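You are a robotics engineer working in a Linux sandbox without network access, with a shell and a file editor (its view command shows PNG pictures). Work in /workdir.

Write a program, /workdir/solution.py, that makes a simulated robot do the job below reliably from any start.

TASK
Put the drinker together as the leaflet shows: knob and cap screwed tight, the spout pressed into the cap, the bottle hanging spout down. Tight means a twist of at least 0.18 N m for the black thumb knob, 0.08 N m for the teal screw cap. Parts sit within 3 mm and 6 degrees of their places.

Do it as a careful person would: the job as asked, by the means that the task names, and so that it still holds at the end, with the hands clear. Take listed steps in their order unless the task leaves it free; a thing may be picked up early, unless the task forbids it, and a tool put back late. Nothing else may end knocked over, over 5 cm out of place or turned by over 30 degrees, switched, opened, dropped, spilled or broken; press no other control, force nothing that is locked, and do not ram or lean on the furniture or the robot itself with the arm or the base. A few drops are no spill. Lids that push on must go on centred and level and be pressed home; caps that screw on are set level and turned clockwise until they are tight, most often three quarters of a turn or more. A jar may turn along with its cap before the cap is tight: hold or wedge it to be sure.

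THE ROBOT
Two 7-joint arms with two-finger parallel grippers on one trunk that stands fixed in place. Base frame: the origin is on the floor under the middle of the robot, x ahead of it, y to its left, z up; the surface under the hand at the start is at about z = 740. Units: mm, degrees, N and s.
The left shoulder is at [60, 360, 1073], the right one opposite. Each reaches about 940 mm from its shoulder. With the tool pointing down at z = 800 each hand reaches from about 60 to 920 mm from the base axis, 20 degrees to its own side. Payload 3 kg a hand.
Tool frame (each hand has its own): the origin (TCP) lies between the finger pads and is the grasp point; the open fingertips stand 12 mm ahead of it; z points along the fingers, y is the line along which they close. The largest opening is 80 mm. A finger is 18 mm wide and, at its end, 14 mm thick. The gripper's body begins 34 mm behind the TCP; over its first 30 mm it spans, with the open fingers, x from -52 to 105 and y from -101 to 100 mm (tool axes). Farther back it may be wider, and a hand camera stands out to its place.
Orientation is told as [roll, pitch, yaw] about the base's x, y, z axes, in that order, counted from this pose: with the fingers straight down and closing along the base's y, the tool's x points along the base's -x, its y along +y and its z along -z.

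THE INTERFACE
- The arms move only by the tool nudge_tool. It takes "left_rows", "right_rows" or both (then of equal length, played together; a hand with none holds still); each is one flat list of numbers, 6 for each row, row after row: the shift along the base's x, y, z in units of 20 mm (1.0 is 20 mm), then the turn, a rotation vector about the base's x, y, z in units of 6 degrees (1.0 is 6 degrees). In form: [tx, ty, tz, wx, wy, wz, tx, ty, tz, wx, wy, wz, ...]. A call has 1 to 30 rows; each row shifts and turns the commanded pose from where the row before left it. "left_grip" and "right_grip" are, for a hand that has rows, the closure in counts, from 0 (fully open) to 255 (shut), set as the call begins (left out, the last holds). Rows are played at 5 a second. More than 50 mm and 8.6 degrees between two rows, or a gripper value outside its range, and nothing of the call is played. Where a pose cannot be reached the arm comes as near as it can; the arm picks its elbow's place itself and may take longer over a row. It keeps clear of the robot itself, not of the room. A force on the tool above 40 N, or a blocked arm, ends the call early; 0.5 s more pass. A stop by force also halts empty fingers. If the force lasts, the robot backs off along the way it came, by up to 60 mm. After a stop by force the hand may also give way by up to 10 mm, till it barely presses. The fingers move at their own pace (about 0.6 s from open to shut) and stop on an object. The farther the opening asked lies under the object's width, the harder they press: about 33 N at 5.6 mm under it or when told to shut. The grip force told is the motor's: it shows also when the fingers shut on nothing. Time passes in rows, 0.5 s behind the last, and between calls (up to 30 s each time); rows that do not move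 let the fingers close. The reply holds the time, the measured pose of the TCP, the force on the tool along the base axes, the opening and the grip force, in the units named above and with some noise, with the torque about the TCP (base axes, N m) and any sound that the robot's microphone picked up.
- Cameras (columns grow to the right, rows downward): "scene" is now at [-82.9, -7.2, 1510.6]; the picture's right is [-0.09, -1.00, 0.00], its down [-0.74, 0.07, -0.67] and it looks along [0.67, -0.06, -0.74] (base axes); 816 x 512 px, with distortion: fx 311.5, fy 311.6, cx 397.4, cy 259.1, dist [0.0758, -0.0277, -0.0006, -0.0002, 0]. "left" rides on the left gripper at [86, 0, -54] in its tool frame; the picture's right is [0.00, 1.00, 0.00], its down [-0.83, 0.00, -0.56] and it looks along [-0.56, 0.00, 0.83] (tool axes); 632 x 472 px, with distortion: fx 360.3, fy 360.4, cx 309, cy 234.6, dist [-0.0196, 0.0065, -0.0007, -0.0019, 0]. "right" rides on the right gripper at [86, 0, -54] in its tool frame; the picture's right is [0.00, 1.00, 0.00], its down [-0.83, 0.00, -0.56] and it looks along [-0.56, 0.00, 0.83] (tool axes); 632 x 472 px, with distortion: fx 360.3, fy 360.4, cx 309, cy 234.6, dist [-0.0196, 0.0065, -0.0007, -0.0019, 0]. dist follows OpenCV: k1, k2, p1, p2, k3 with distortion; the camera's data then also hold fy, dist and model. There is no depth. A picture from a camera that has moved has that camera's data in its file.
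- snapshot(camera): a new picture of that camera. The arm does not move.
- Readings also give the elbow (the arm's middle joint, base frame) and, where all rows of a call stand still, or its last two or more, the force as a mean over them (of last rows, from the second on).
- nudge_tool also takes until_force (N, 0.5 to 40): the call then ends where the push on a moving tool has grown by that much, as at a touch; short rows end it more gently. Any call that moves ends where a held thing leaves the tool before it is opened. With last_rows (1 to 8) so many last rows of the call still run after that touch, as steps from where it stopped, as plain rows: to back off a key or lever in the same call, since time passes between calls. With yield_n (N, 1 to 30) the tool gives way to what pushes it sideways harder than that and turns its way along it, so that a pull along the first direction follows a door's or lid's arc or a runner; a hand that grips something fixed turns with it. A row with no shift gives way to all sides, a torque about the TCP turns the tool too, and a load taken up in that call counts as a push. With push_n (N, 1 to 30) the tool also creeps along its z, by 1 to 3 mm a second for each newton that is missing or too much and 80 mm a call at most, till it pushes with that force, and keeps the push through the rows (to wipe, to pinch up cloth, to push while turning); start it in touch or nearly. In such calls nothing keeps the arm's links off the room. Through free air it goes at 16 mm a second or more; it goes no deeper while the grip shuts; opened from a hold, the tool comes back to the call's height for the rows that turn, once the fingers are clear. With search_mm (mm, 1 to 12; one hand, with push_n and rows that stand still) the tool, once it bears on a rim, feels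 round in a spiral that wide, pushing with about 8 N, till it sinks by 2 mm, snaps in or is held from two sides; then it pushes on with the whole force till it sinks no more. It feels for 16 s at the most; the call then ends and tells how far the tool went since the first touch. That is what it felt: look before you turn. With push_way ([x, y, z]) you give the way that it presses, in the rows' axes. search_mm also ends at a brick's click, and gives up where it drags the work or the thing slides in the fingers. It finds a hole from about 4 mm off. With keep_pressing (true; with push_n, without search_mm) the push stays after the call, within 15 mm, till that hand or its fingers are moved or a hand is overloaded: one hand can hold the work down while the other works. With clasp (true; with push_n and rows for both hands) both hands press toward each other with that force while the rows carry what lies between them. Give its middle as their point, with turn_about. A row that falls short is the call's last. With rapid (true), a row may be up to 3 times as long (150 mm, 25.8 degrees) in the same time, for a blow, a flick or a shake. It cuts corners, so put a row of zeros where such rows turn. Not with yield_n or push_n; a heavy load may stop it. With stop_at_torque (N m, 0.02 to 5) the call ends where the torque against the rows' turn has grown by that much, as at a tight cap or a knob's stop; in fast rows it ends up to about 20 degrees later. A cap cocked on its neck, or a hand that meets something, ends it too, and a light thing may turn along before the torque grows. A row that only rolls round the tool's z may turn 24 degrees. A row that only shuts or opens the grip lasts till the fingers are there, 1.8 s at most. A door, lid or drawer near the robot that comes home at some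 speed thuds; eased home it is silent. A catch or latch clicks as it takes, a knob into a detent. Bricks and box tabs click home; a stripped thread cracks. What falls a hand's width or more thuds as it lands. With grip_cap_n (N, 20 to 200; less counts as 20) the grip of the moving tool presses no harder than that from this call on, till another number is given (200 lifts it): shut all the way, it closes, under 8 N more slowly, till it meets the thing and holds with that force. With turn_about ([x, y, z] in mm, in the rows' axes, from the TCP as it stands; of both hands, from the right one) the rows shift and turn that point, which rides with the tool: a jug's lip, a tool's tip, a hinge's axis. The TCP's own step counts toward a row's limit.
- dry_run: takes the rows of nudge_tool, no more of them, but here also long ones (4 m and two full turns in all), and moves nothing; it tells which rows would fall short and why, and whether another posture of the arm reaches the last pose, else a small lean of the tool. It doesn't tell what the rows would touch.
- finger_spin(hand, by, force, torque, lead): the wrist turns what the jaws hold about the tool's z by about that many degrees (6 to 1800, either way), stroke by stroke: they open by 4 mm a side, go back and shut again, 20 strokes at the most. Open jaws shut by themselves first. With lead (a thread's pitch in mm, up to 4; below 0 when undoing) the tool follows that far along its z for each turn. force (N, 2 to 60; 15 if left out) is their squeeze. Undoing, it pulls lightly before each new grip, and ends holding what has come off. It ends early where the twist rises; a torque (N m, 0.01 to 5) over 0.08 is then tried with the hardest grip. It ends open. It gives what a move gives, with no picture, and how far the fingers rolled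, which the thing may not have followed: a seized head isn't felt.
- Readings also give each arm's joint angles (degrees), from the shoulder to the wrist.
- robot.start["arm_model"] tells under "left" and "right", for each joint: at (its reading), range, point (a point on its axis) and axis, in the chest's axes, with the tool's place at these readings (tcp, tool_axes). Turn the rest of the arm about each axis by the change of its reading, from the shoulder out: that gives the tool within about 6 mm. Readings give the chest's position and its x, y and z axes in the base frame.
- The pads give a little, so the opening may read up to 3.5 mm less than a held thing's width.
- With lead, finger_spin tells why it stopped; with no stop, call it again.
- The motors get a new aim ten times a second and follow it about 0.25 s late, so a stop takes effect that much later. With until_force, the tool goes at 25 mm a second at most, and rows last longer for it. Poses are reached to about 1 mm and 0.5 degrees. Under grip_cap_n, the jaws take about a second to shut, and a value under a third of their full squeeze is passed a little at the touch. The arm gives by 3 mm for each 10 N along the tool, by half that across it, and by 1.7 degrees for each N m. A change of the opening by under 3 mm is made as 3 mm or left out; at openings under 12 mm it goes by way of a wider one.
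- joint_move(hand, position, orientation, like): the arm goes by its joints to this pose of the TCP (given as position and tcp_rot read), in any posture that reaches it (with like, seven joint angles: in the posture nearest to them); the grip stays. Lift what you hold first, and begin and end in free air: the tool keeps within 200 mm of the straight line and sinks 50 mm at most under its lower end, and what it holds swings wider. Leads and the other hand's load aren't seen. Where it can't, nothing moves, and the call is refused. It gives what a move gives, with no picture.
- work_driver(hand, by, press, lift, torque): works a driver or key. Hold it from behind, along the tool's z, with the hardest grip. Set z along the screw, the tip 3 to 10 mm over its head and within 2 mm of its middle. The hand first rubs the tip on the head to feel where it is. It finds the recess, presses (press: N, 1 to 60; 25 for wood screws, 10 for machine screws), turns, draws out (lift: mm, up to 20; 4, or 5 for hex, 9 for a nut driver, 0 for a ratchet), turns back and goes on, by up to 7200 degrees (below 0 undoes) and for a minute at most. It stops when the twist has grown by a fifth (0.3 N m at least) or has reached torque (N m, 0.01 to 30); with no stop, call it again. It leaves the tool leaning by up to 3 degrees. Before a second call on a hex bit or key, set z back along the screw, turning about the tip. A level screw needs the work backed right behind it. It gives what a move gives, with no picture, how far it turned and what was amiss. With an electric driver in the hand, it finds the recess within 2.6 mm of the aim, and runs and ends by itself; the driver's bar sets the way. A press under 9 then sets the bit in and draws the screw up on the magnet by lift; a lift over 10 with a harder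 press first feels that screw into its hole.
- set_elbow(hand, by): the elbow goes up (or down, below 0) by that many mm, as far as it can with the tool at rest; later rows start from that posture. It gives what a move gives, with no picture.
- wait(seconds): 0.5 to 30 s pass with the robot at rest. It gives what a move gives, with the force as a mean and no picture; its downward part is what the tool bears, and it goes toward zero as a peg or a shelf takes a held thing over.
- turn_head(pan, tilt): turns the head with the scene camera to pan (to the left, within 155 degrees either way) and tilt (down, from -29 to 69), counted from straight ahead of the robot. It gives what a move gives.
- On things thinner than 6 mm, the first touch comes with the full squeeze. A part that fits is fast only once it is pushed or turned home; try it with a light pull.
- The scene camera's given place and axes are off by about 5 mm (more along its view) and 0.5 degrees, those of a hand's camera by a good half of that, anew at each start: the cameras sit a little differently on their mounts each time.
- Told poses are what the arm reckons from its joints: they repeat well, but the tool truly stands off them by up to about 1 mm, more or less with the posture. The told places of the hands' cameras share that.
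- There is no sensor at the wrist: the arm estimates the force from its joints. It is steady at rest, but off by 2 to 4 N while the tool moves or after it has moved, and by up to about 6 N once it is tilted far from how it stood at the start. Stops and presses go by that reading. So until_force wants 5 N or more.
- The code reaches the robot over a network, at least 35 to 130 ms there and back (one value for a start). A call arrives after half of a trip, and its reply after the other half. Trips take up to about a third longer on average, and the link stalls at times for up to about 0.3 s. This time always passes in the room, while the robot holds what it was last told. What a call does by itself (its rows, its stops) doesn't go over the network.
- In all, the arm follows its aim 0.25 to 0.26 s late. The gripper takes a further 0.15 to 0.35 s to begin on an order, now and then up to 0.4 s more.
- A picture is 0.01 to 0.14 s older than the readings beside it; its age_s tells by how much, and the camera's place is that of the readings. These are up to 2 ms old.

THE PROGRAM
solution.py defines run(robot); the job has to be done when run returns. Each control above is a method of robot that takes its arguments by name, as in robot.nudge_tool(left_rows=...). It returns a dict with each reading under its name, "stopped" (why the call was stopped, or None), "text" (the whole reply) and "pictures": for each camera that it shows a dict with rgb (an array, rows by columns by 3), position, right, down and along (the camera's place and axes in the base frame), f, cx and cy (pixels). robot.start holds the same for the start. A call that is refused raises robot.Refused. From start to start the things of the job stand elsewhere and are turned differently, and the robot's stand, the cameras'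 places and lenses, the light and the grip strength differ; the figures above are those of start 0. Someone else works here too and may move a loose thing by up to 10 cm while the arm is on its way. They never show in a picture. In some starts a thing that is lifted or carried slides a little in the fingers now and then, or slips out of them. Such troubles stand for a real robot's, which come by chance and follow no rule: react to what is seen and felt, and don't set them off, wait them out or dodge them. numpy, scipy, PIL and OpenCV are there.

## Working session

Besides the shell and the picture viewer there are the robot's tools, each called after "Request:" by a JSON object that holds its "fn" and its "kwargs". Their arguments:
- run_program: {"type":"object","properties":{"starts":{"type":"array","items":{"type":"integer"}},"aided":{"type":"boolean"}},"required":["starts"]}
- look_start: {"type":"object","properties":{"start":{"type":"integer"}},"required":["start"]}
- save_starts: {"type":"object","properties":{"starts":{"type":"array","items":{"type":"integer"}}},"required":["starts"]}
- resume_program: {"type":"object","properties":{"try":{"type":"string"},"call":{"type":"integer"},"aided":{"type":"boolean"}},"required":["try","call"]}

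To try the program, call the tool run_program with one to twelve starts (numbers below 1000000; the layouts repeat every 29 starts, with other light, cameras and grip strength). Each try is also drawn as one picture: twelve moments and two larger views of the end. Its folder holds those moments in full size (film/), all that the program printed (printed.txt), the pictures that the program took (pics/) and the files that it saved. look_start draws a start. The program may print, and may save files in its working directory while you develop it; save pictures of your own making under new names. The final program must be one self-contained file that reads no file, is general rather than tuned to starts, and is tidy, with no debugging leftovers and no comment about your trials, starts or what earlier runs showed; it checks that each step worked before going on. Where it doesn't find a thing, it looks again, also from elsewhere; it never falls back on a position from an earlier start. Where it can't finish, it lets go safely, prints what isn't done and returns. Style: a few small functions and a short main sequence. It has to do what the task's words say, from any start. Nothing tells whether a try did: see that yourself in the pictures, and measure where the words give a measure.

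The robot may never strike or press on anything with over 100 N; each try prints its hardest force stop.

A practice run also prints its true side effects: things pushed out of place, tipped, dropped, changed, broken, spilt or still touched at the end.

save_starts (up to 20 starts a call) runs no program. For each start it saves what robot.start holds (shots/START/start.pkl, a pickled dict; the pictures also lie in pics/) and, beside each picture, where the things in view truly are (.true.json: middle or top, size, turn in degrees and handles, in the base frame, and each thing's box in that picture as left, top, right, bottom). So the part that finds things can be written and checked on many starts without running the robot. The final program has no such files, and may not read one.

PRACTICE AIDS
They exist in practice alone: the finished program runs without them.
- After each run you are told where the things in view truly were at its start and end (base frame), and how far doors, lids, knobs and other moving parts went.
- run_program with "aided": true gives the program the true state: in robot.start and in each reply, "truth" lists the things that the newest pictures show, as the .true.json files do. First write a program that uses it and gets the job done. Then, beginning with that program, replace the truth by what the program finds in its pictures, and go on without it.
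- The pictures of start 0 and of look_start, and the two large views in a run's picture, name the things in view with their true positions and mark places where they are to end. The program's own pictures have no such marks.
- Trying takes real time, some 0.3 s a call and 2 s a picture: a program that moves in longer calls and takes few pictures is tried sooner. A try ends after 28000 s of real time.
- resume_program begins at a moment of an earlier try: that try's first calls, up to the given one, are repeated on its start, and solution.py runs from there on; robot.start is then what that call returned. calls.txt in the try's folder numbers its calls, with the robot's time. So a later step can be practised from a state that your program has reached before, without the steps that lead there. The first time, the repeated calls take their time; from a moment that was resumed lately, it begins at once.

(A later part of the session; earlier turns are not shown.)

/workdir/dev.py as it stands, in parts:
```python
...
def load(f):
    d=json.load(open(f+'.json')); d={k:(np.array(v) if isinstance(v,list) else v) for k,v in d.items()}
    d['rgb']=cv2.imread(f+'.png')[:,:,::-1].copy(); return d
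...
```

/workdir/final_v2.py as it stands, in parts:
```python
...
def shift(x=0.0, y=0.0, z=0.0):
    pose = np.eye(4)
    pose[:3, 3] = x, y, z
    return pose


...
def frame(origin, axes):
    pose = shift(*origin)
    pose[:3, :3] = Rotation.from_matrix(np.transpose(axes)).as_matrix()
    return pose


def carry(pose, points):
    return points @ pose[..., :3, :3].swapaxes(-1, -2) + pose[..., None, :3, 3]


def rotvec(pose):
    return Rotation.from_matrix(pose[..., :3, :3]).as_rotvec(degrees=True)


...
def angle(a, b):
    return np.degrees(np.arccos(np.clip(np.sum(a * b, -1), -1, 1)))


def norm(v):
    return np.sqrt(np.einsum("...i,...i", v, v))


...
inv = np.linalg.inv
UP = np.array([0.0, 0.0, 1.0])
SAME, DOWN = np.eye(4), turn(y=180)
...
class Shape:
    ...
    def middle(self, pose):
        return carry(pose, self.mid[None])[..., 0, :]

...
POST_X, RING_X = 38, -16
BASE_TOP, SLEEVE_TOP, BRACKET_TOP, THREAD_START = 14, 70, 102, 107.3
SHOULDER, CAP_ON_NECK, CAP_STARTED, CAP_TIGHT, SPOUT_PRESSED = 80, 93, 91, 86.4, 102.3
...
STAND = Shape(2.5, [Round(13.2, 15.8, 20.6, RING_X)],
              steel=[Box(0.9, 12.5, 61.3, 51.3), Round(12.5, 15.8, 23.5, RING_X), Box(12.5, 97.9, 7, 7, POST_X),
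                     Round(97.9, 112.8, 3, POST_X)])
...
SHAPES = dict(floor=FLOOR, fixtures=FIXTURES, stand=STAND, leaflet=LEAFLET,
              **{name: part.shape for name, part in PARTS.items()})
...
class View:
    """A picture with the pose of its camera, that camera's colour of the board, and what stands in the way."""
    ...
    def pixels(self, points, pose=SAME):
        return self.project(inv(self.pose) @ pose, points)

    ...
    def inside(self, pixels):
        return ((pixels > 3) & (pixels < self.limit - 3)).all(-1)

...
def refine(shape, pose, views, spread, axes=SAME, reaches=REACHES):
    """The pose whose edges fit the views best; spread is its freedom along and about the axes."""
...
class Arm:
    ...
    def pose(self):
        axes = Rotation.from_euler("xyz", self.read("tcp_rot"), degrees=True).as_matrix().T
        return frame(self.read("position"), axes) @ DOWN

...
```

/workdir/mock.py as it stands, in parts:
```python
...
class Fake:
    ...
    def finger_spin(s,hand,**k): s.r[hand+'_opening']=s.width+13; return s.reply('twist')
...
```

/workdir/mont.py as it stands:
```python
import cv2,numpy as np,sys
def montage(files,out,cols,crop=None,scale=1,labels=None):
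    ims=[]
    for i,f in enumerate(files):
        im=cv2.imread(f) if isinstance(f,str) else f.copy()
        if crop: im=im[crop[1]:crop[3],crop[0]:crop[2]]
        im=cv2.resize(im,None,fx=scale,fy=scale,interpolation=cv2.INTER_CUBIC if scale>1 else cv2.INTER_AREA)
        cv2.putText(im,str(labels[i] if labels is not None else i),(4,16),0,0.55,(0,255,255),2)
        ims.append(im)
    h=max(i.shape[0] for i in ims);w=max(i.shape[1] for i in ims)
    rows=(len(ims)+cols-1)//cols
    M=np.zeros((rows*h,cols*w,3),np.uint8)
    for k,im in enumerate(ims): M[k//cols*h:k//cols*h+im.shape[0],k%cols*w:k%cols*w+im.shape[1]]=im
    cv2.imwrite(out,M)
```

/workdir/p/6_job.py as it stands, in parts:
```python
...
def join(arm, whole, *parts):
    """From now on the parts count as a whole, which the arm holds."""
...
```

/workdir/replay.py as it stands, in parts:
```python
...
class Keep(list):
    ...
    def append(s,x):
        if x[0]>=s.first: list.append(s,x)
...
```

```bash
cd /workdir && cat > t60.py <<'P'
import pickle,glob,numpy as np
for f in sorted(glob.glob('runs/0[12]*/log.pkl')):
    try: log=pickle.load(open(f,'rb'))
    except Exception as e: continue
    tr={}; seq=[]; spun=False
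    for n,(name,k,r) in enumerate(log):
        if isinstance(r,str): continue
        if name=='finger_spin' and k.get('lead')==1 and not spun: spun=True; seq.append('|spin|')
        for t in r.get('truth') or []:
            tr[t['name']]=t
            if t['name']=='ring bracket' and 'drinker stand' in tr:
                d=np.array(t['centre'])-tr['drinker stand']['centre']
                if abs(d[0]-5)<4 and abs(d[1])<5 and abs(d[2]-29)<2:
                    key=[x for x in t if 'turn' in x or 'yaw' in x][0]
                    s=f"{t[key]:.1f}({d[1]:+.1f})"
                    if not seq or seq[-1]!=s: seq.append(s)
    if spun and len(seq)>1:
        b=tr.get('drinker bottle'); st=tr['drinker stand']
        print(f[5:-8],' '.join(seq[-7:]),'| stand',st[key], '| bottle',np.round(np.array(b['centre'])-st['centre'],1))
print(tr.get('ring bracket'))
P
python3 t60.py 2>&1 | cut -c1-200 | tail -120
```

```text
018_start28 -89.0(+0.0) -90.0(+0.0) -91.0(+0.0) |spin| -90.0(+0.0) -90.0(-1.0) -91.0(+0.0) | stand -91.0 | bottle [ 130. -191.   -7.]
024_start0 -90.0(+0.0) |spin| -90.0(+0.0) -90.0(-1.0) -91.0(+0.0) | stand -90.0 | bottle [-16.   0.  75.]
024_start28 -90.0(+0.0) |spin| -90.0(+0.0) -91.0(+0.0) | stand -91.0 | bottle [-15.   0.  75.]
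024_start36 -90.0(+0.0) |spin| -90.0(-1.0) -91.0(+0.0) | stand -91.0 | bottle [-16.   2.  75.]
024_start37 -89.0(-1.0) -90.0(+0.0) |spin| -90.0(+0.0) -91.0(-1.0) -91.0(+0.0) | stand -91.0 | bottle [-93. 102. -36.]
024_start41 -90.0(+1.0) -90.0(+0.0) |spin| -91.0(-1.0) -91.0(+0.0) -89.0(-1.0) | stand -91.0 | bottle [-17.  -1.  75.]
025_start100 -90.0(-1.0) -90.0(+0.0) |spin| -90.0(+0.0) -91.0(+0.0) | stand -91.0 | bottle [-15.   0.  75.]
025_start108 -94.0(+2.0) -88.0(-1.0) -92.0(+1.0) -91.0(+0.0) -88.0(-1.0) -92.0(+1.0) -91.0(+0.0) | stand -91.0 | bottle [  79. -208.   -7.]
025_start111 -90.0(+0.0) |spin| -90.0(-1.0) -90.0(+0.0) -91.0(+0.0) -90.0(+0.0) -91.0(+0.0) | stand -91.0 | bottle [-16.   0.  75.]
025_start112 -90.0(+0.0) |spin| -90.0(+0.0) -91.0(+0.0) | stand -91.0 | bottle [-294.   -7. -704.]
025_start88 -90.0(+0.0) |spin| -91.0(+0.0) | stand -91.0 | bottle [-16.   0.  75.]
025_start91 -90.0(+0.0) -90.0(+1.0) |spin| -90.0(+0.0) -91.0(+0.0) | stand -91.0 | bottle [-16.   1.  75.]
025_start92 -90.0(+0.0) |spin| -90.0(+0.0) -90.0(+1.0) -91.0(-1.0) -91.0(+0.0) | stand -91.0 | bottle [-15.   0.  75.]
025_start93 -90.0(+0.0) |spin| -90.0(+0.0) -91.0(+0.0) | stand -91.0 | bottle [ -69. -313.   -7.]
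025_start97 -89.0(+0.0) -90.0(+0.0) |spin| -90.0(+0.0) -91.0(+0.0) | stand -91.0 | bottle [-16.   1.  75.]
026_start106 -90.0(+0.0) -90.0(+1.0) |spin| -90.0(+1.0) -91.0(+0.0) | stand -91.0 | bottle [-50. 140.  -7.]
026_start107 -90.0(+0.0) |spin| -90.0(+0.0) -91.0(+0.0) | stand -91.0 | bottle [-16.   1.  75.]
026_start108 -90.0(+0.0) |spin| -90.0(+0.0) -91.0(+0.0) | stand -91.0 | bottle [-15.   0.  75.]
026_start112 -90.0(+0.0) -90.0(+1.0) -90.0(+0.0) |spin| -90.0(+0.0) -91.0(+0.0) | stand -91.0 | bottle [-15.   1.  75.]
026_start114 -90.0(+0.0) -90.0(+1.0) |spin| -90.0(+0.0) -91.0(+0.0) -91.0(+1.0) -91.0(+0.0) | stand -91.0 | bottle [-16.   0.  75.]
026_start115 -90.0(+0.0) |spin| -91.0(+0.0) | stand -91.0 | bottle [-16.   1.  75.]
026_start116 -89.0(+0.0) -90.0(+0.0) |spin| -90.0(-1.0) -91.0(+0.0) -92.0(+0.0) | stand -91.0 | bottle [-109.  120.   -7.]
026_start118 -90.0(+0.0) |spin| -90.0(+0.0) -91.0(+0.0) | stand -91.0 | bottle [ -91. -120.   -7.]
026_start119 -90.0(+0.0) |spin| -90.0(+0.0) -91.0(+0.0) -90.0(-1.0) -91.0(-1.0) | stand -90.0 | bottle [-15.  -1.  75.]
026_start89 -90.0(+0.0) |spin| -90.0(+0.0) -91.0(+0.0) | stand -91.0 | bottle [ -90. -120.   -7.]
026_start93 -90.0(+0.0) |spin| -91.0(+0.0) | stand -91.0 | bottle [-30. 140.  -7.]
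027_start116 -90.0(+0.0) |spin| -90.0(+0.0) -91.0(+0.0) | stand -91.0 | bottle [-15.   0.  75.]
027_start117 -90.0(+0.0) |spin| -91.0(+0.0) -90.0(+0.0) -91.0(+0.0) | stand -91.0 | bottle [-15.   0.  75.]
027_start120 -90.0(+0.0) -90.0(-1.0) |spin| -90.0(-1.0) -90.0(+0.0) -91.0(+0.0) | stand -91.0 | bottle [-15.   0.  75.]
027_start121 -90.0(-1.0) -90.0(+0.0) |spin| -90.0(-1.0) -91.0(+0.0) | stand -91.0 | bottle [-16.   0.  75.]
027_start123 -89.0(+0.0) -90.0(+0.0) |spin| -90.0(-1.0) -90.0(+0.0) -91.0(-1.0) -91.0(+0.0) | stand -91.0 | bottle [-15.   0.  75.]
027_start124 -90.0(+0.0) |spin| -90.0(+0.0) -91.0(+0.0) | stand -90.0 | bottle [-15.   0.  75.]
027_start125 -90.0(+0.0) |spin| -90.0(+0.0) -91.0(+0.0) -90.0(+0.0) -91.0(+0.0) | stand -90.0 | bottle [-15.   0.  75.]
027_start128 -90.0(+0.0) |spin| -90.0(+0.0) -91.0(+0.0) | stand -91.0 | bottle [-15.   1.  75.]
027_start89 -90.0(+0.0) -90.0(-1.0) |spin| -90.0(+0.0) -91.0(+0.0) | stand -91.0 | bottle [-16.   0.  75.]
027_start93 -89.0(-1.0) -90.0(-1.0) |spin| -90.0(-1.0) -91.0(-1.0) | stand -91.0 | bottle [-14.  -1.  75.]
028_start126 -90.0(+0.0) |spin| -90.0(-1.0) -90.0(+0.0) -91.0(+0.0) -90.0(+0.0) | stand -90.0 | bottle [-16.   0.  75.]
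028_start127 -90.0(-1.0) |spin| -90.0(-1.0) -90.0(+0.0) | stand -90.0 | bottle [-16.   0.  75.]
028_start129 -90.0(+0.0) |spin| -90.0(+1.0) -90.0(+0.0) -88.0(-1.0) -89.0(-1.0) | stand -91.0 | bottle [-16.  -1.  75.]
028_start131 -90.0(+0.0) -90.0(+1.0) |spin| -90.0(+0.0) -91.0(+0.0) -91.0(+1.0) -91.0(+0.0) | stand -91.0 | bottle [ -52. -315.   -7.]
028_start132 -90.0(+0.0) |spin| -90.0(+0.0) -91.0(+0.0) | stand -91.0 | bottle [-16.   0.  75.]
028_start133 -90.0(+0.0) -90.0(-1.0) |spin| -90.0(+0.0) -91.0(+0.0) | stand -91.0 | bottle [-15.   0.  75.]
028_start134 -90.0(+0.0) |spin| -90.0(+0.0) -91.0(+0.0) | stand -91.0 | bottle [-15.   1.  75.]
028_start135 -90.0(+0.0) |spin| -90.0(+0.0) -91.0(+0.0) | stand -91.0 | bottle [-16.   1.  75.]
028_start136 -90.0(+0.0) |spin| -90.0(+0.0) -91.0(+0.0) | stand -91.0 | bottle [-16.   1.  75.]
028_start138 -90.0(+0.0) |spin| -90.0(+0.0) -91.0(+0.0) | stand -91.0 | bottle [ 118. -110.   -7.]
028_start139 -90.0(+0.0) |spin| -90.0(+0.0) -91.0(+0.0) -90.0(+0.0) -91.0(+0.0) | stand -90.0 | bottle [-16.   0.  75.]
029_start130 -90.0(+0.0) |spin| -90.0(+0.0) -91.0(+0.0) | stand -91.0 | bottle [-15.   0.  75.]
029_start131 -90.0(-1.0) -90.0(+0.0) |spin| -90.0(+0.0) -91.0(+0.0) | stand -91.0 | bottle [-16.   1.  75.]
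029_start133 -90.0(+0.0) -90.0(+1.0) |spin| -90.0(+0.0) | stand -90.0 | bottle [-15.   0.  75.]
029_start138 -90.0(+0.0) |spin| -90.0(-1.0) -90.0(+0.0) -91.0(+0.0) | stand -91.0 | bottle [-15.   0.  75.]
029_start140 -90.0(+0.0) |spin| -90.0(+0.0) -91.0(+0.0) | stand -90.0 | bottle [-15.   0.  75.]
029_start141 -90.0(+0.0) |spin| -90.0(+0.0) -91.0(+0.0) -90.0(+0.0) | stand -90.0 | bottle [-15.   0.  75.]
029_start142 -90.0(+0.0) |spin| -90.0(+0.0) | stand -90.0 | bottle [-16.  -1.  75.]
029_start143 -90.0(+0.0) |spin| -90.0(+0.0) -91.0(+0.0) | stand -91.0 | bottle [-16.   0.  75.]
029_start144 -90.0(+1.0) |spin| -90.0(+0.0) -91.0(+0.0) -91.0(+1.0) | stand -91.0 | bottle [-15.   1.  75.]
029_start145 -90.0(+0.0) |spin| -90.0(+0.0) -91.0(+0.0) | stand -91.0 | bottle [-15.   0.  75.]
029_start146 -90.0(+1.0) -90.0(+0.0) -90.0(-1.0) -90.0(+0.0) |spin| -90.0(+0.0) -91.0(+0.0) | stand -90.0 | bottle [-16.   0.  75.]
029_start147 -90.0(+0.0) |spin| -90.0(+0.0) -91.0(+0.0) -90.0(+0.0) -91.0(+0.0) | stand -91.0 | bottle [-15.   1.  75.]
{'name': 'ring bracket', 'centre': [578.0, 10.0, 843.0], 'size': [52.0, 94.0, 32.0], 'yaw': -91.0, 'tilt': 0, 'foot_top_z': [827.0, 859.0]}
```

```bash
cd /workdir && python3 - <<'P'
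import cv2,glob
from mont import montage
d='runs/032_start353/pics/'
fs=['170_left','176_left','179_left','212_left','218_left','222_left','230_left','233_left','238_left','254_left','257_left','260_left']
montage([cv2.imread(d+f+'.png')[40:400,120:500] for f in fs],'v/b.png',4,labels=fs)
P
```

```text
(no output)
```

View /workdir/v/b.png

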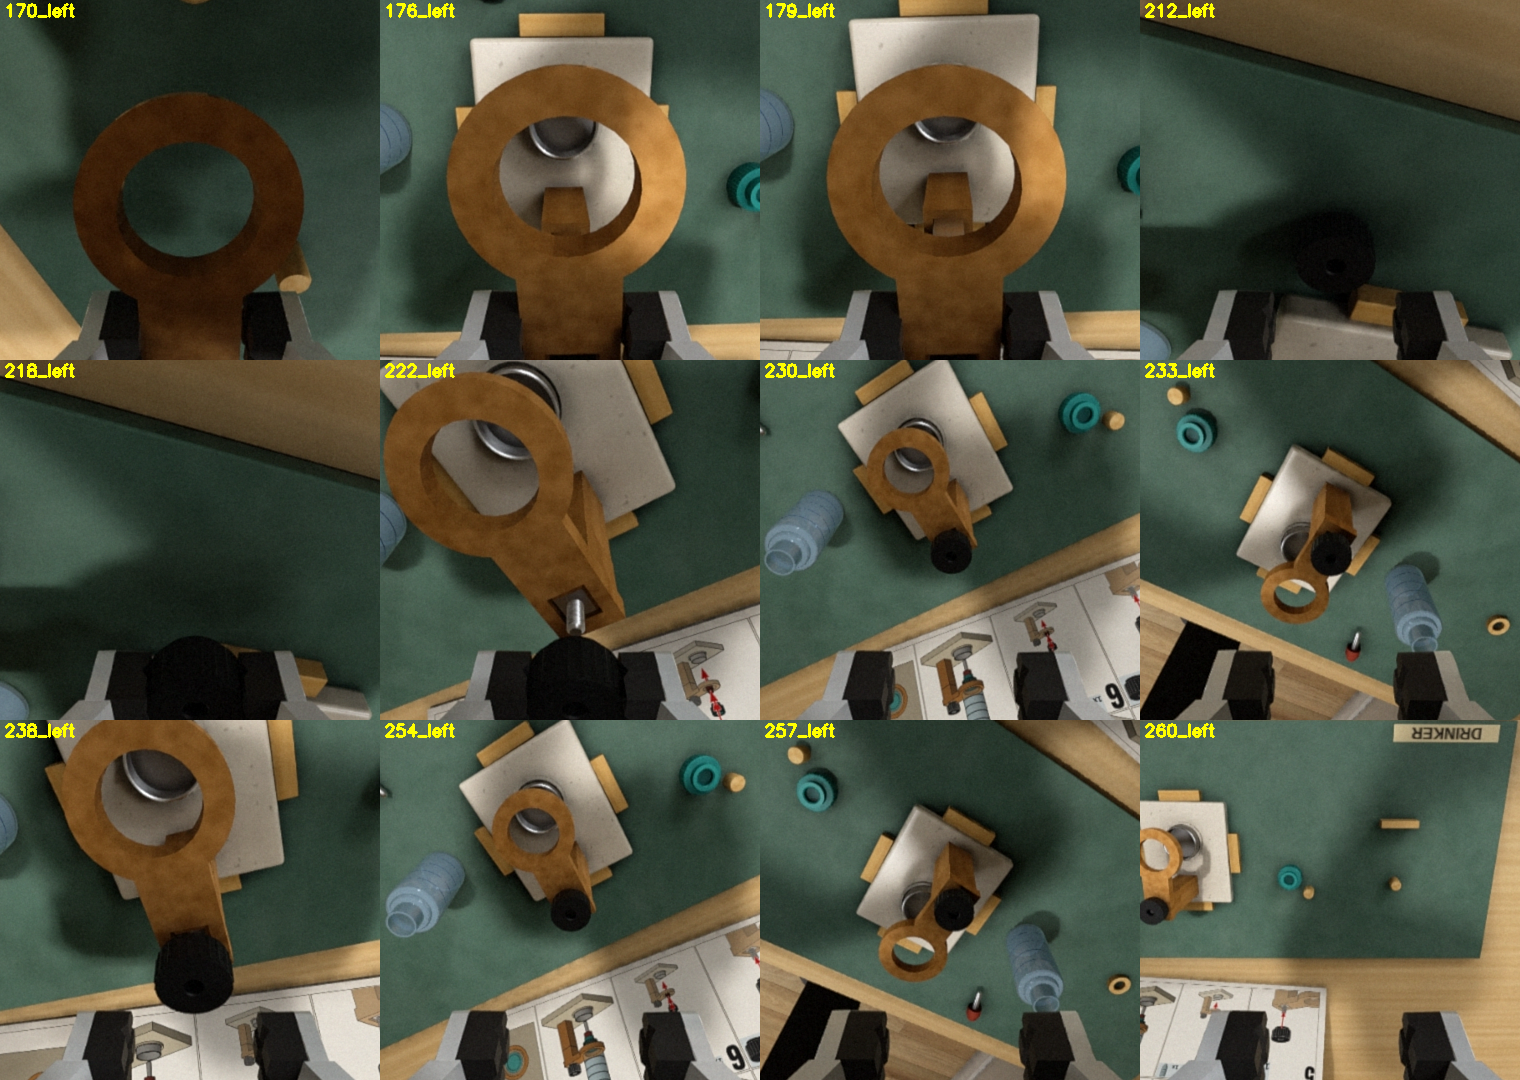

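```bash
cd /workdir && cat > t61.py <<'P'
import sys,json,glob,cv2,numpy as np
import final_v2 as S
from final_v2 import *
np.set_printoptions(precision=1,suppress=True)
def view(f):
    j=json.load(open(f[:-4]+'.json')); j['rgb']=cv2.imread(f)[...,::-1]
    return View(j,frame(j['position'],[j['right'],j['down'],j['along']]))
d,x,y,a=sys.argv[1],float(sys.argv[2]),float(sys.argv[3]),int(sys.argv[4])
stand=shift(x,y,757)
for f in sorted(glob.glob(d+'/pics/*t.png')):
    n=int(f.split('/')[-1][:3])
    if n<a: continue
    v=view(f)
    px=v.pixels(np.array([[-16.,0,100],[0,0,14]]),stand)
    if not v.inside(px).all() or norm(v.eye-stand[:3,3])>380: continue
    br=stand@shift(POST_X,0,SLEEVE_TOP)
    v.screens=[(SHAPES['bracket'],br),(SHAPES['sleeve'],stand@shift(POST_X,0,BASE_TOP))]
    s,st=refine(STAND,stand,[v],[4,4,3,.5,.5,1.5],reaches=(12,9,7,5,4,3,2,2))
    v.screens=[]
    sb,b=refine(SHAPES['bracket'],st@shift(POST_X,0,SLEEVE_TOP),[v],[1,1,1,.5,.5,4],reaches=(9,7,5,4,3,2,2))
    rel=inv(st)@b
    print(f.split('/')[-1],f'{s:.2f} {sb:.2f}','stand yaw %.1f'%rotvec(st)[2],'rel yaw %.1f'%rotvec(rel)[2],'ring',carry(rel,np.array([[-54.,0,32]]))[0])
P
python3 t61.py runs/032_start353 673 10 180; sed -n 185,216p runs/032_start353/calls.txt | paste -sd' '; cat runs/032_start353/pics/238_left.json | head -c 600
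```

```text
188_left.png 0.65 0.70 stand yaw -0.0 rel yaw 0.1 ring [-16.2  -0.2 101.5]
191_left.png 0.73 0.75 stand yaw -0.0 rel yaw 0.1 ring [-16.3   0.2 101.5]
202_right.png 0.47 0.76 stand yaw -0.3 rel yaw 0.4 ring [-16.4  -0.7 100.9]
205_right.png 0.46 0.82 stand yaw -0.1 rel yaw 0.3 ring [-16.4   0.  101.3]
222_left.png 0.38 0.51 stand yaw 1.3 rel yaw -1.3 ring [-16.3   1.4  99.1]
230_left.png 0.76 0.60 stand yaw 0.2 rel yaw -0.2 ring [-16.2  -0.1 101.5]
233_left.png 0.70 0.68 stand yaw 0.2 rel yaw -0.2 ring [-15.9   0.1 101.6]
238_left.png 0.46 0.66 stand yaw 0.3 rel yaw -0.1 ring [-17.6  -0.  101.4]
254_left.png 0.74 0.55 stand yaw -1.1 rel yaw -3.1 ring [-15.7   2.4 101.4]
257_left.png 0.72 0.69 stand yaw -1.0 rel yaw -3.2 ring [-15.8   2.5 101.5]
268_right.png 0.33 0.48 stand yaw -1.5 rel yaw 2.8 ring [-17.   -2.3 100. ]
271_right.png 0.50 0.47 stand yaw -1.1 rel yaw -3.1 ring [-15.6   1.4 102.3]
282_left.png 0.43 0.13 stand yaw -0.9 rel yaw -0.9 ring [-15.9  -0.4 102.8]
285_left.png 0.48 0.42 stand yaw -1.2 rel yaw -2.8 ring [-15.7   2.1 101. ]
336_right.png 0.28 0.45 stand yaw -0.9 rel yaw 2.7 ring [-15.9  -2.   99.8]
339_right.png 0.32 0.41 stand yaw -1.2 rel yaw -1.5 ring [-16.8  -0.1  99.8]
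420_left.png 0.54 0.52 stand yaw -1.0 rel yaw -3.8 ring [-15.8   2.2 101.8]
423_left.png 0.60 0.54 stand yaw -1.0 rel yaw -3.2 ring [-15.9   2.5 101.6]
427_left.png 0.61 0.54 stand yaw -1.0 rel yaw -3.1 ring [-15.9   2.4 101.5]
430_left.png 0.55 0.49 stand yaw -1.0 rel yaw -3.1 ring [-16.1   2.2 101.6]
438_left.png 0.59 0.24 stand yaw -1.2 rel yaw 0.5 ring [-16.2  -0.1 101.8]
441_left.png 0.58 0.37 stand yaw -1.0 rel yaw -3.5 ring [-16.1   2.4 101.8]
185 338.5 s nudge_tool 186 339.6 s wait 187 339.7 s snapshot 188 342.2 s nudge_tool 189 344.2 s joint_move 190 345.3 s wait 191 345.4 s snapshot 192 347.2 s joint_move 193 349.4 s nudge_tool 194 350.6 s nudge_tool 195 351.8 s nudge_tool 196 353.4 s joint_move 197 354.4 s wait 198 354.5 s snapshot 199 358.2 s joint_move 200 359.3 s wait 201 359.4 s snapshot 202 361.1 s nudge_tool 203 365.1 s joint_move 204 366.2 s wait 205 366.3 s snapshot 206 367.3 s joint_move 207 369.1 s nudge_tool 208 370.3 s nudge_tool 209 413.3 s finger_spin 210 466.3 s finger_spin 211 517.5 s finger_spin 212 530.7 s finger_spin 213 544.9 s finger_spin 214 546.1 s nudge_tool 215 551.7 s joint_move 216 552.8 s wait
{"position": [625.8, 31.7, 963.6], "right": [0.2499, 0.9683, 0.0024], "down": [0.8011, -0.2081, 0.5612], "along": [0.5439, -0.1384, -0.8277], "f": 360.3, "cx": 309.0, "cy": 234.6, "fy": 360.4, "dist": [-0.0196, 0.0065, -0.0007, -0.0019, 0], "model": "radial", "age_s": 0.039}
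```

```bash
cd /workdir && for d in runs/031_* runs/032_*; do echo -n "${d#runs/}: "; awk '{ if ($4=="finger_spin") printf "%.0f ", $2-t; t=$2 }' $d/calls.txt; echo; done; grep -h finge runs/029_start14[0-3]/trace.txt | cut -c1-330 | head -24
```

```text
031_start232: 49 51 50 12 7 30 48 
031_start233: 55 54 54 14 15 32 50 
031_start242: 42 52 51 24 13 32 59 
031_start245: 50 52 51 13 12 31 49 
031_start247: 42 52 51 13 13 31 50 
031_start249: 42 50 50 14 13 31 58 
031_start250: 41 50 50 14 7 31 48 
031_start252: 41 50 50 12 12 30 59 
031_start255: 42 51 51 13 13 31 57 
031_start257: 42 52 52 14 14 32 58 
031_start259: 42 51 50 13 13 31 57 
031_start260: 51 52 52 13 14 31 57 
032_start301: 52 53 53 14 13 31 49 
032_start305: 41 49 48 12 12 30 48 
032_start309: 42 52 52 22 13 31 50 
032_start313: 42 51 52 13 12 31 48 
032_start318: 51 52 52 13 13 30 57 
032_start322: 42 51 52 13 7 31 57 
032_start326: 45 52 52 23 7 32 51 
032_start331: 41 52 51 21 15 31 49 
032_start336: 42 51 51 15 6 32 50 
032_start340: 42 52 51 22 13 31 66 
032_start344: 41 50 50 12 7 31 58 
032_start353: 43 53 51 13 14 32 56 
   #227 419s finge r [611.1 -41.  877.9] [-0.5 -0.4 44.6] F [1.  0.  0.4] M [-0.11, 0.15, -0.02] op 39.4 {'by': 720, 'torque': 0.24, 'lead': 1} fingers rolled: 720.0 | strokes: 6
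   #228 472s finge r [611.4 -40.9 875.9] [-0.9 -0.8 43.7] F [ 0.9  1.2 -1.8] M [-0.07, 0.12, -0.08] op 39.7 {'by': 720, 'torque': 0.24, 'lead': 1} fingers rolled: 720.0 | strokes: 6
   #229 524s finge r [611.6 -40.6 874.4] [-0.9 -1.  43.5] F [ 0.6  1.  -1.2] M [0.13, 0.09, 0.13] op 39.7 {'by': 720, 'torque': 0.24, 'lead': 1} fingers rolled: 720.0 | strokes: 6
   #230 539s finge r [611.5 -40.4 874.7] [-0.7 -0.3 74.2] F [ 1.3  0.9 -0.8] M [-0.1, 0.1, -0.04] op 40.0 {'by': 720, 'torque': 0.24, 'lead': 1} fingers rolled: 27.0 | strokes: 2 | stopped: the twist at the wrist rose to the torque asked for
   #231 552s finge r [611.  -40.4 874.5] [ 0.  -0.2 64.5] F [0.9 1.7 0.2] M [-0.05, 0.01, -0.06] op 38.8 {'by': 30, 'torque': 0.3, 'lead': 1} fingers rolled: 1.0 | strokes: 2 | stopped: the twist at the wrist rose to the torque asked for
   #290 665s finge r [ 455.2 -196.6  861.5] [  0.2  -0.4 -72.5] F [ 0.2  1.1 -0.9] M [-0.15, 0.03, 0.09] op 45.3 {'by': 450, 'torque': 0.1, 'lead': 3} fingers rolled: 450.0 | strokes: 4
   #310 739s finge r [ 543.8   54.3 1022.7] [95.1 88.7  5. ] F [-2.4  0.3 -0.6] M [0.25, -0.46, -0.56] op 45.3 {'by': 1080, 'torque': 0.18, 'lead': 3} fingers rolled: 552.0 | strokes: 5 | stopped: the twist at the wrist rose to the torque asked for
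   #241 420s finge l [511.6   9.7 878.1] [ -0.3  -0.6 149.6] F [ 1.7 -1.2  0.7] M [0.08, 0.18, -0.16] op 39.3 {'by': 720, 'torque': 0.24, 'lead': 1} fingers rolled: 720.0 | strokes: 5
   #242 472s finge l [511.6   9.8 877. ] [ -0.5   0.6 149.6] F [-0.6 -1.8 -0.3] M [0.11, -0.05, 0.02] op 39.8 {'by': 720, 'torque': 0.24, 'lead': 1} fingers rolled: 720.0 | strokes: 5
   #243 523s finge l [510.7  10.4 874.7] [ -0.2   0.7 149.2] F [ 0.7 -0.6 -1.6] M [-0.01, -0.07, -0.05] op 39.0 {'by': 720, 'torque': 0.24, 'lead': 1} fingers rolled: 720.0 | strokes: 5
   #244 536s finge l [510.6  10.  874.7] [ -0.3   0.4 126.4] F [ 1.  -0.6  0.7] M [0.07, 0.1, -0.12] op 39.0 {'by': 720, 'torque': 0.24, 'lead': 1} fingers rolled: 11.0 | strokes: 2 | stopped: the twist at the wrist rose to the torque asked for
   #245 549s finge l [510.6  10.3 874.6] [  0.    0.4 120.8] F [-0.5  0.3 -0.4] M [-0.09, -0.03, -0.08] op 39.0 {'by': 30, 'torque': 0.3, 'lead': 1} fingers rolled: 1.0 | strokes: 2 | stopped: the twist at the wrist rose to the torque asked for
   #402 817s finge r [ 562.4 -189.8  862.6] [ -0.1  -0.3 -51.2] F [-0.4 -1.3  0.6] M [0.11, -0.13, 0.05] op 45.5 {'by': 450, 'torque': 0.1, 'lead': 3} fingers rolled: 450.0 | strokes: 4
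   #423 903s finge r [ 442.3 -196.4 1024. ] [89.6 73.3 -0.3] F [ 2.4  1.4 -0.6] M [0.1, -0.08, 0.28] op 46.0 {'by': 1080, 'torque': 0.18, 'lead': 3} fingers rolled: 552.0 | strokes: 6 | stopped: the twist at the wrist rose to the torque asked for
   #204 381s finge r [611.4 -40.  877.7] [-0.2  0.1 44.7] F [ 0.2 -1.2 -1.9] M [0.16, 0.06, 0.02] op 39.4 {'by': 720, 'torque': 0.24, 'lead': 1} fingers rolled: 720.0 | strokes: 6
   #205 433s finge r [611.6 -40.  875.6] [-0.7  0.4 44.3] F [ 1.   0.1 -1.7] M [0.04, 0.17, 0.06] op 39.4 {'by': 720, 'torque': 0.24, 'lead': 1} fingers rolled: 720.0 | strokes: 6
   #206 486s finge r [611.6 -40.3 873.4] [-0.9  0.1 43.5] F [ 1.   0.2 -1.5] M [-0.04, 0.15, 0.14] op 39.4 {'by': 720, 'torque': 0.24, 'lead': 1} fingers rolled: 720.0 | strokes: 6
   #207 501s finge r [611.4 -40.  873.6] [-0.4  0.4 70.5] F [0.3 0.3 0.1] M [0.07, 0.04, 0.01] op 40.0 {'by': 720, 'torque': 0.24, 'lead': 1} fingers rolled: 32.0 | strokes: 2 | stopped: the twist at the wrist rose to the torque asked for
   #208 514s finge r [611.3 -39.5 873.5] [ 0.   0.5 65. ] F [ 1.1  0.  -0.9] M [0.09, 0.16, -0.06] op 38.9 {'by': 30, 'torque': 0.3, 'lead': 1} fingers rolled: 1.0 | strokes: 2 | stopped: the twist at the wrist rose to the torque asked for
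   #266 625s finge r [ 675.6 -208.2  861.4] [  0.3  -0.1 -75.4] F [-0.1 -0.5 -0.1] M [0.07, 0.01, 0.12] op 44.9 {'by': 450, 'torque': 0.1, 'lead': 3} fingers rolled: 450.0 | strokes: 4
   #286 698s finge r [ 543.3   54.1 1020. ] [90.2 80.1 -0.2] F [ 6.6 -1.  -2.8] M [0.79, 0.38, 0.27] op 44.5 {'by': 1080, 'torque': 0.18, 'lead': 3} fingers rolled: 552.0 | strokes: 5 | stopped: the twist at the wrist rose to the torque asked for
   #207 380s finge l [611.4  60.2 877.3] [  0.5   0.1 164.8] F [-2.3 -1.6  0.4] M [0.14, -0.24, -0.05] op 39.4 {'by': 720, 'torque': 0.24, 'lead': 1} fingers rolled: 720.0 | strokes: 5
   #208 430s finge l [611.4  60.1 875.2] [  0.2  -0.8 164.4] F [-2.2 -0.7 -0.5] M [0.09, -0.29, 0.16] op 40.1 {'by': 720, 'torque': 0.24, 'lead': 1} fingers rolled: 720.0 | strokes: 5
   #209 481s finge l [610.3  60.3 873.3] [  0.   -1.  163.4] F [-1.5  1.1 -0.9] M [-0.04, -0.32, -0.03] op 38.9 {'by': 720, 'torque': 0.24, 'lead': 1} fingers rolled: 720.0 | strokes: 5
```

```bash
cd /workdir && cat > t62.py <<'P'
import sys,json,glob,cv2,numpy as np
from final_v2 import *
np.set_printoptions(precision=1,suppress=True)
def view(f):
    j=json.load(open(f[:-4]+'.json')); j['rgb']=cv2.imread(f)[...,::-1]
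    return View(j,frame(j['position'],[j['right'],j['down'],j['along']]))
seat=shift(RING_X,0,BRACKET_TOP+SHOULDER)@DOWN
for d in sorted(glob.glob(f'runs/{sys.argv[1]}_*')):
    fs=sorted(f for f in glob.glob(d+'/pics/*t.png'))[-2:]
    vs=[view(f) for f in fs]
    # the two close views look at the bottle's middle from 235 mm
    mid=np.mean([v.eye+235*v.pose[:3,2] for v in vs],0)
    stand=shift(mid[0]-RING_X,mid[1],757)
    br=stand@shift(POST_X,0,SLEEVE_TOP)
    for v in vs: v.screens=[(SHAPES['bracket'],br),(SHAPES['whole bottle'],stand@seat)]
    res=[]
    for v in vs:
        s,st=refine(STAND,stand,[v],[4,4,3,.5,.5,1.5],reaches=(12,9,7,5,4,3,2,2))
        v.pose=stand@inv(st)@v.pose
    for v in vs: v.screens=[(SHAPES['whole bottle'],stand@seat)]
    sb,b=refine(SHAPES['bracket'],br,vs,[1,1,1,.5,.5,4],reaches=(9,7,5,4,3,2,2))
    for v in vs: v.screens=[(SHAPES['bracket'],b)]
    so,o=refine(SHAPES['whole bottle'],stand@seat,vs,[3,3,2,2,2,1],reaches=(9,7,5,4,3,2,2))
    rel=inv(stand)@b; sh=SHAPES['whole bottle']
    print(d[5:],f'{sb:.2f} {so:.2f}','bracket yaw %.1f'%rotvec(rel)[2],'ring',carry(rel,np.array([[-54.,0,32]]))[0],'bottle off',sh.middle(o)-sh.middle(stand@seat),'tilt %.1f'%angle(o[:3,2],-UP))
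P
python3 t62.py 031; python3 t62.py 032
```

```text
031_start232 0.49 0.56 bracket yaw 0.0 ring [-16.1  -0.8 101.8] bottle off [ 0.4 -1.4 -0.6] tilt 0.9
031_start233 0.56 0.61 bracket yaw -0.6 ring [-15.4  -0.3 101.9] bottle off [ 0.7 -0.4 -2.2] tilt 0.4
031_start242 0.51 0.68 bracket yaw 0.3 ring [-16.   -0.3 101.9] bottle off [ 0.9  0.2 -0.4] tilt 0.2
031_start245 0.54 0.62 bracket yaw -1.0 ring [-15.9   0.7 102.1] bottle off [ 1.3  0.3 -1.1] tilt 0.7
031_start247 0.50 0.58 bracket yaw -1.3 ring [-15.8  -0.2 102.5] bottle off [ 1.1 -0.6 -1.3] tilt 0.5
031_start249 0.52 0.63 bracket yaw 0.1 ring [-15.8  -0.1 101.2] bottle off [ 1.3 -0.4 -2.4] tilt 0.4
031_start250 0.51 0.48 bracket yaw 0.2 ring [-16.4  -0.2 102.2] bottle off [ 0.4  0.7 -0.2] tilt 0.3
031_start252 0.58 0.54 bracket yaw -0.5 ring [-16.   -0.2 101.6] bottle off [ 1.1  0.2 -1.4] tilt 0.8
031_start255 0.54 0.75 bracket yaw -0.5 ring [-15.7   0.4 102.1] bottle off [ 0.8  0.2 -1.9] tilt 0.3
031_start257 0.47 0.63 bracket yaw -0.2 ring [-15.3   0.5 102.9] bottle off [ 1.4 -0.  -0.8] tilt 0.4
031_start259 0.53 0.62 bracket yaw -0.4 ring [-15.8  -0.1 101.4] bottle off [0.6 0.3 0.6] tilt 0.2
031_start260 0.56 0.66 bracket yaw -0.8 ring [-15.9  -0.  102. ] bottle off [ 0.4 -0.7  0. ] tilt 0.3
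032_start301 0.54 0.78 bracket yaw 0.1 ring [-15.6  -0.3 102.2] bottle off [ 0.6 -0.4 -1.4] tilt 0.3
032_start305 0.47 0.63 bracket yaw -0.1 ring [-15.8   0.2 102.3] bottle off [ 0.5  0.7 -0.5] tilt 0.3
032_start309 0.49 0.69 bracket yaw 0.0 ring [-15.4  -0.6 101.8] bottle off [ 0.1 -0.2 -1.9] tilt 0.2
032_start313 0.51 0.59 bracket yaw -0.8 ring [-15.6  -0.1 101.9] bottle off [ 1.7 -0.6 -1.2] tilt 0.4
032_start318 0.51 0.75 bracket yaw -0.3 ring [-15.4   0.2 102.4] bottle off [ 1.3 -0.3 -1.3] tilt 0.3
032_start322 0.52 0.67 bracket yaw -0.1 ring [-15.7  -0.1 101.5] bottle off [ 1.5 -0.1 -3.8] tilt 0.5
032_start326 0.52 0.62 bracket yaw -1.4 ring [-15.7   0.2 101.6] bottle off [ 1.5 -1.1 -1.2] tilt 0.8
032_start331 0.56 0.82 bracket yaw -0.8 ring [-15.8   0.5 102. ] bottle off [ 0.5  0.2 -1.5] tilt 0.2
032_start336 0.53 0.70 bracket yaw -0.1 ring [-15.5  -0.3 102.4] bottle off [ 1.4 -0.6 -1.2] tilt 0.3
032_start340 0.48 0.61 bracket yaw -0.8 ring [-15.8   0.7 102.1] bottle off [ 1.2  0.1 -1.5] tilt 0.5
032_start344 0.51 0.71 bracket yaw -0.2 ring [-15.6   0.2 102. ] bottle off [ 1.2  0.3 -2. ] tilt 0.2
032_start353 0.48 0.69 bracket yaw -3.0 ring [-15.9   2.2 102.1] bottle off [ 0.4  1.6 -1.7] tilt 0.3
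```

```bash
cd /workdir && cat > solution.py <<'P'
import numpy as np
def show(tag, r):
    t={x['name']:x for x in r.get('truth') or []}
    print(tag, r['left_position'], r['left_tcp_rot'], 'F', r['left_ft_force'], 'M', r['left_moment'], r['left_opening'], r.get('stopped'),
          [(n[-7:], t[n]['centre'], t[n]['yaw'], t[n]['tilt']) for n in ('ring bracket','drinker stand','black thumb knob') if n in t],
          [l for l in r.get('text','').split('\n') if 'rolled' in l or 'strokes' in l or 'heard' in l])
def run(robot):
    show('start', robot.start)
    show('snap', robot.snapshot(camera='left'))
    for by, tq in (720,.24),(720,.24),(30,.3):
        r=robot.finger_spin(hand='left', by=by, torque=tq, lead=1); show('spin', r)
        show('snap', robot.snapshot(camera='left'))
P
```

```text
(no output)
```

Request:
{"fn": "resume_program", "kwargs": {"try": "032_start353", "call": 210, "aided": true}}

```text
start 353: the program crashed; ended at 466 s after 1 calls; force stops 0; side effects: none; picture: runs/033_start353/film.png
truly, at the start (base frame, mm): steel drip dish middle [793.0, -63.0, 764.0], turned -93.0 degrees; square wooden sleeve middle [619.0, 160.0, 785.0], turned -8.0 degrees; ring bracket middle [741.0, 226.0, 766.0], turned -15.0 degrees; drinker bottle middle [666.0, -107.0, 807.0], turned 140.0 degrees; black thumb knob middle [576.0, -29.0, 765.0], turned -98.0 degrees; teal screw cap middle [703.0, 137.0, 769.0], turned -33.0 degrees; steel spout middle [565.0, -105.0, 765.0], turned 19.0 degrees; drinker stand middle [673.0, 10.0, 814.0], turned -90.0 degrees; drinker kit board middle [673.0, 10.0, 759.0], turned -90.0 degrees
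truly, at the end (base frame, mm): steel drip dish middle [658.0, 11.0, 778.0], turned 56.0 degrees; square wooden sleeve middle [711.0, 10.0, 799.0], turned 90.0 degrees; ring bracket middle [678.0, 11.0, 842.0], turned -90.0 degrees; drinker bottle middle [666.0, -107.0, 807.0], turned 140.0 degrees; black thumb knob middle [711.0, 10.0, 869.0], turned -150.0 degrees; teal screw cap middle [703.0, 137.0, 769.0], turned -33.0 degrees; steel spout middle [566.0, -107.0, 765.0], turned -70.0 degrees; drinker stand middle [673.0, 10.0, 814.0], turned -90.0 degrees; drinker kit board middle [673.0, 10.0, 759.0], turned -90.0 degrees; drinker leaflet middle [961.0, -33.0, 873.0], turned -94.0 degrees
start [711.8, 11.0, 873.4] [0.9, -0.5, 165.0] F [-0.2, -0.2, -0.5] M [-0.02, 0.04, 0.1] 40.0 None [('bracket', [678.0, 11.0, 842.0], -90.0, 1), ('r stand', [673.0, 10.0, 814.0], -90.0, 0), ('mb knob', [711.0, 10.0, 869.0], -150.0, 0)] ['fingers rolled: 720.0', 'strokes: 5']
Traceback (most recent call last):
  File "solution.py", line 9, in run
    show('snap', robot.snapshot(camera='left'))
    ~~~~^^^^^^^^^^^^^^^^^^^^^^^^^^^^^^^^^^^^^^^
  File "solution.py", line 4, in show
    print(tag, r['left_position'], r['left_tcp_rot'], 'F', r['left_ft_force'], 'M', r['left_moment'], r['left_opening'], r.get('stopped'),
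               ~^^^^^^^^^^^^^^^^^
KeyError: 'left_position'
```

```bash
cd /workdir && cp final_v2.py solution.py
```

```text
(no output)
```

```bash
cd /workdir && cat > solution.py <<'P'
import numpy as np
def show(tag, r):
    t={x['name']:x for x in r.get('truth') or []}
    print(tag, *[r.get('left_'+k) for k in ('position','tcp_rot','ft_force','moment','opening')], r.get('stopped'),
          [(n[-7:], t[n]['centre'], t[n]['yaw'], t[n]['tilt']) for n in ('ring bracket','drinker stand','black thumb knob') if n in t],
          [l for l in r.get('text','').split('\n') if 'rolled' in l or 'strokes' in l or 'heard' in l])
def run(robot):
    show('start', robot.start)
    for by, tq in (720,.24),(720,.24),(720,.24),(720,.24),(30,.3):
        r=robot.finger_spin(hand='left', by=by, torque=tq, lead=1); show('spin', r)
        show('snap', robot.snapshot(camera='left'))
P
```

```text
(no output)
```

Request:
{"fn": "resume_program", "kwargs": {"try": "032_start353", "call": 208, "aided": true}}

```text
start 353: the program ran to its end; ended at 541 s after 10 calls; force stops 0; side effects: none; picture: runs/034_start353/film.png
truly, at the start (base frame, mm): steel drip dish middle [793.0, -63.0, 764.0], turned -93.0 degrees; square wooden sleeve middle [619.0, 160.0, 785.0], turned -8.0 degrees; ring bracket middle [741.0, 226.0, 766.0], turned -15.0 degrees; drinker bottle middle [666.0, -107.0, 807.0], turned 140.0 degrees; black thumb knob middle [576.0, -29.0, 765.0], turned -98.0 degrees; teal screw cap middle [703.0, 137.0, 769.0], turned -33.0 degrees; steel spout middle [565.0, -105.0, 765.0], turned 19.0 degrees; drinker stand middle [673.0, 10.0, 814.0], turned -90.0 degrees; drinker kit board middle [673.0, 10.0, 759.0], turned -90.0 degrees
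truly, at the end (base frame, mm): steel drip dish middle [658.0, 11.0, 778.0], turned 55.0 degrees; square wooden sleeve middle [711.0, 9.0, 799.0], turned 87.0 degrees; ring bracket middle [678.0, 12.0, 843.0], turned -94.0 degrees; drinker bottle middle [666.0, -107.0, 807.0], turned 140.0 degrees; black thumb knob middle [711.0, 10.0, 867.0], turned -165.0 degrees; teal screw cap middle [703.0, 137.0, 769.0], turned -33.0 degrees; steel spout middle [566.0, -107.0, 765.0], turned -70.0 degrees; drinker stand middle [673.0, 10.0, 814.0], turned -91.0 degrees; drinker kit board middle [673.0, 10.0, 759.0], turned -90.0 degrees; drinker leaflet middle [961.0, -33.0, 873.0], turned -94.0 degrees
start [711.6, 11.2, 879.8] [0.2, 0.1, -14.5] [0.3, -1.4, 1.2] [0.01, 0.12, 0.21] 25.2 None [('bracket', [678.0, 11.0, 843.0], -90.0, 1), ('r stand', [673.0, 10.0, 814.0], -90.0, 0), ('mb knob', [711.0, 11.0, 873.0], -141.0, 0)] []
spin [710.9, 11.2, 876.5] [0.3, -0.1, 165.1] [-0.6, 0.2, 0.5] [0.06, 0.11, 0.14] 39.2 None [('bracket', [678.0, 11.0, 842.0], -90.0, 1), ('r stand', [673.0, 10.0, 814.0], -90.0, 0), ('mb knob', [711.0, 10.0, 871.0], -144.0, 0)] ['fingers rolled: 720.0', 'strokes: 5']
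snap None None None None None None [('bracket', [678.0, 11.0, 842.0], -90.0, 1), ('r stand', [673.0, 10.0, 814.0], -90.0, 0), ('mb knob', [711.0, 10.0, 871.0], -144.0, 0)] []
spin [711.3, 10.7, 872.8] [0.4, -1.0, 164.9] [-0.4, 0.5, 0.8] [-0.04, 0.06, 0.09] 40.0 None [('bracket', [678.0, 10.0, 842.0], -90.0, 1), ('r stand', [673.0, 10.0, 814.0], -90.0, 0), ('mb knob', [711.0, 10.0, 869.0], -150.0, 0)] ['fingers rolled: 720.0', 'strokes: 5']
snap None None None None None None [('bracket', [678.0, 10.0, 842.0], -90.0, 1), ('r stand', [673.0, 10.0, 814.0], -90.0, 0), ('mb knob', [711.0, 10.0, 869.0], -150.0, 0)] []
spin [710.3, 11.3, 870.5] [1.2, -0.6, 164.3] [-0.3, -0.7, 1.2] [0.19, 0.13, -0.03] 38.9 None [('bracket', [678.0, 11.0, 843.0], -93.0, 0), ('r stand', [673.0, 10.0, 814.0], -90.0, 0), ('mb knob', [711.0, 10.0, 867.0], -151.0, 0)] ['fingers rolled: 720.0', 'strokes: 5']
snap None None None None None None [('bracket', [678.0, 11.0, 843.0], -93.0, 0), ('r stand', [673.0, 10.0, 814.0], -90.0, 0), ('mb knob', [711.0, 10.0, 867.0], -151.0, 0)] []
spin [710.0, 10.9, 871.3] [0.4, -0.6, 151.2] [-0.3, -0.6, 0.7] [0.04, 0.12, 0.03] 38.9 the twist at the wrist rose to the torque asked for [('bracket', [678.0, 11.0, 843.0], -93.0, 0), ('r stand', [673.0, 10.0, 814.0], -91.0, 0), ('mb knob', [711.0, 10.0, 867.0], -164.0, 0)] ['fingers rolled: 2.0', 'strokes: 2']
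snap None None None None None None [('bracket', [678.0, 11.0, 843.0], -93.0, 0), ('r stand', [673.0, 10.0, 814.0], -91.0, 0), ('mb knob', [711.0, 10.0, 867.0], -164.0, 0)] []
spin [710.3, 11.1, 871.3] [0.5, -0.3, 121.2] [-1.2, -0.1, -0.1] [0.03, -0.06, 0.08] 38.9 None [('bracket', [678.0, 12.0, 843.0], -94.0, 0), ('r stand', [673.0, 10.0, 814.0], -91.0, 0), ('mb knob', [711.0, 10.0, 867.0], -165.0, 0)] ['fingers rolled: 30.0', 'strokes: 1']
snap None None None None None None [('bracket', [678.0, 12.0, 843.0], -94.0, 0), ('r stand', [673.0, 10.0, 814.0], -91.0, 0), ('mb knob', [711.0, 10.0, 867.0], -165.0, 0)] []
```

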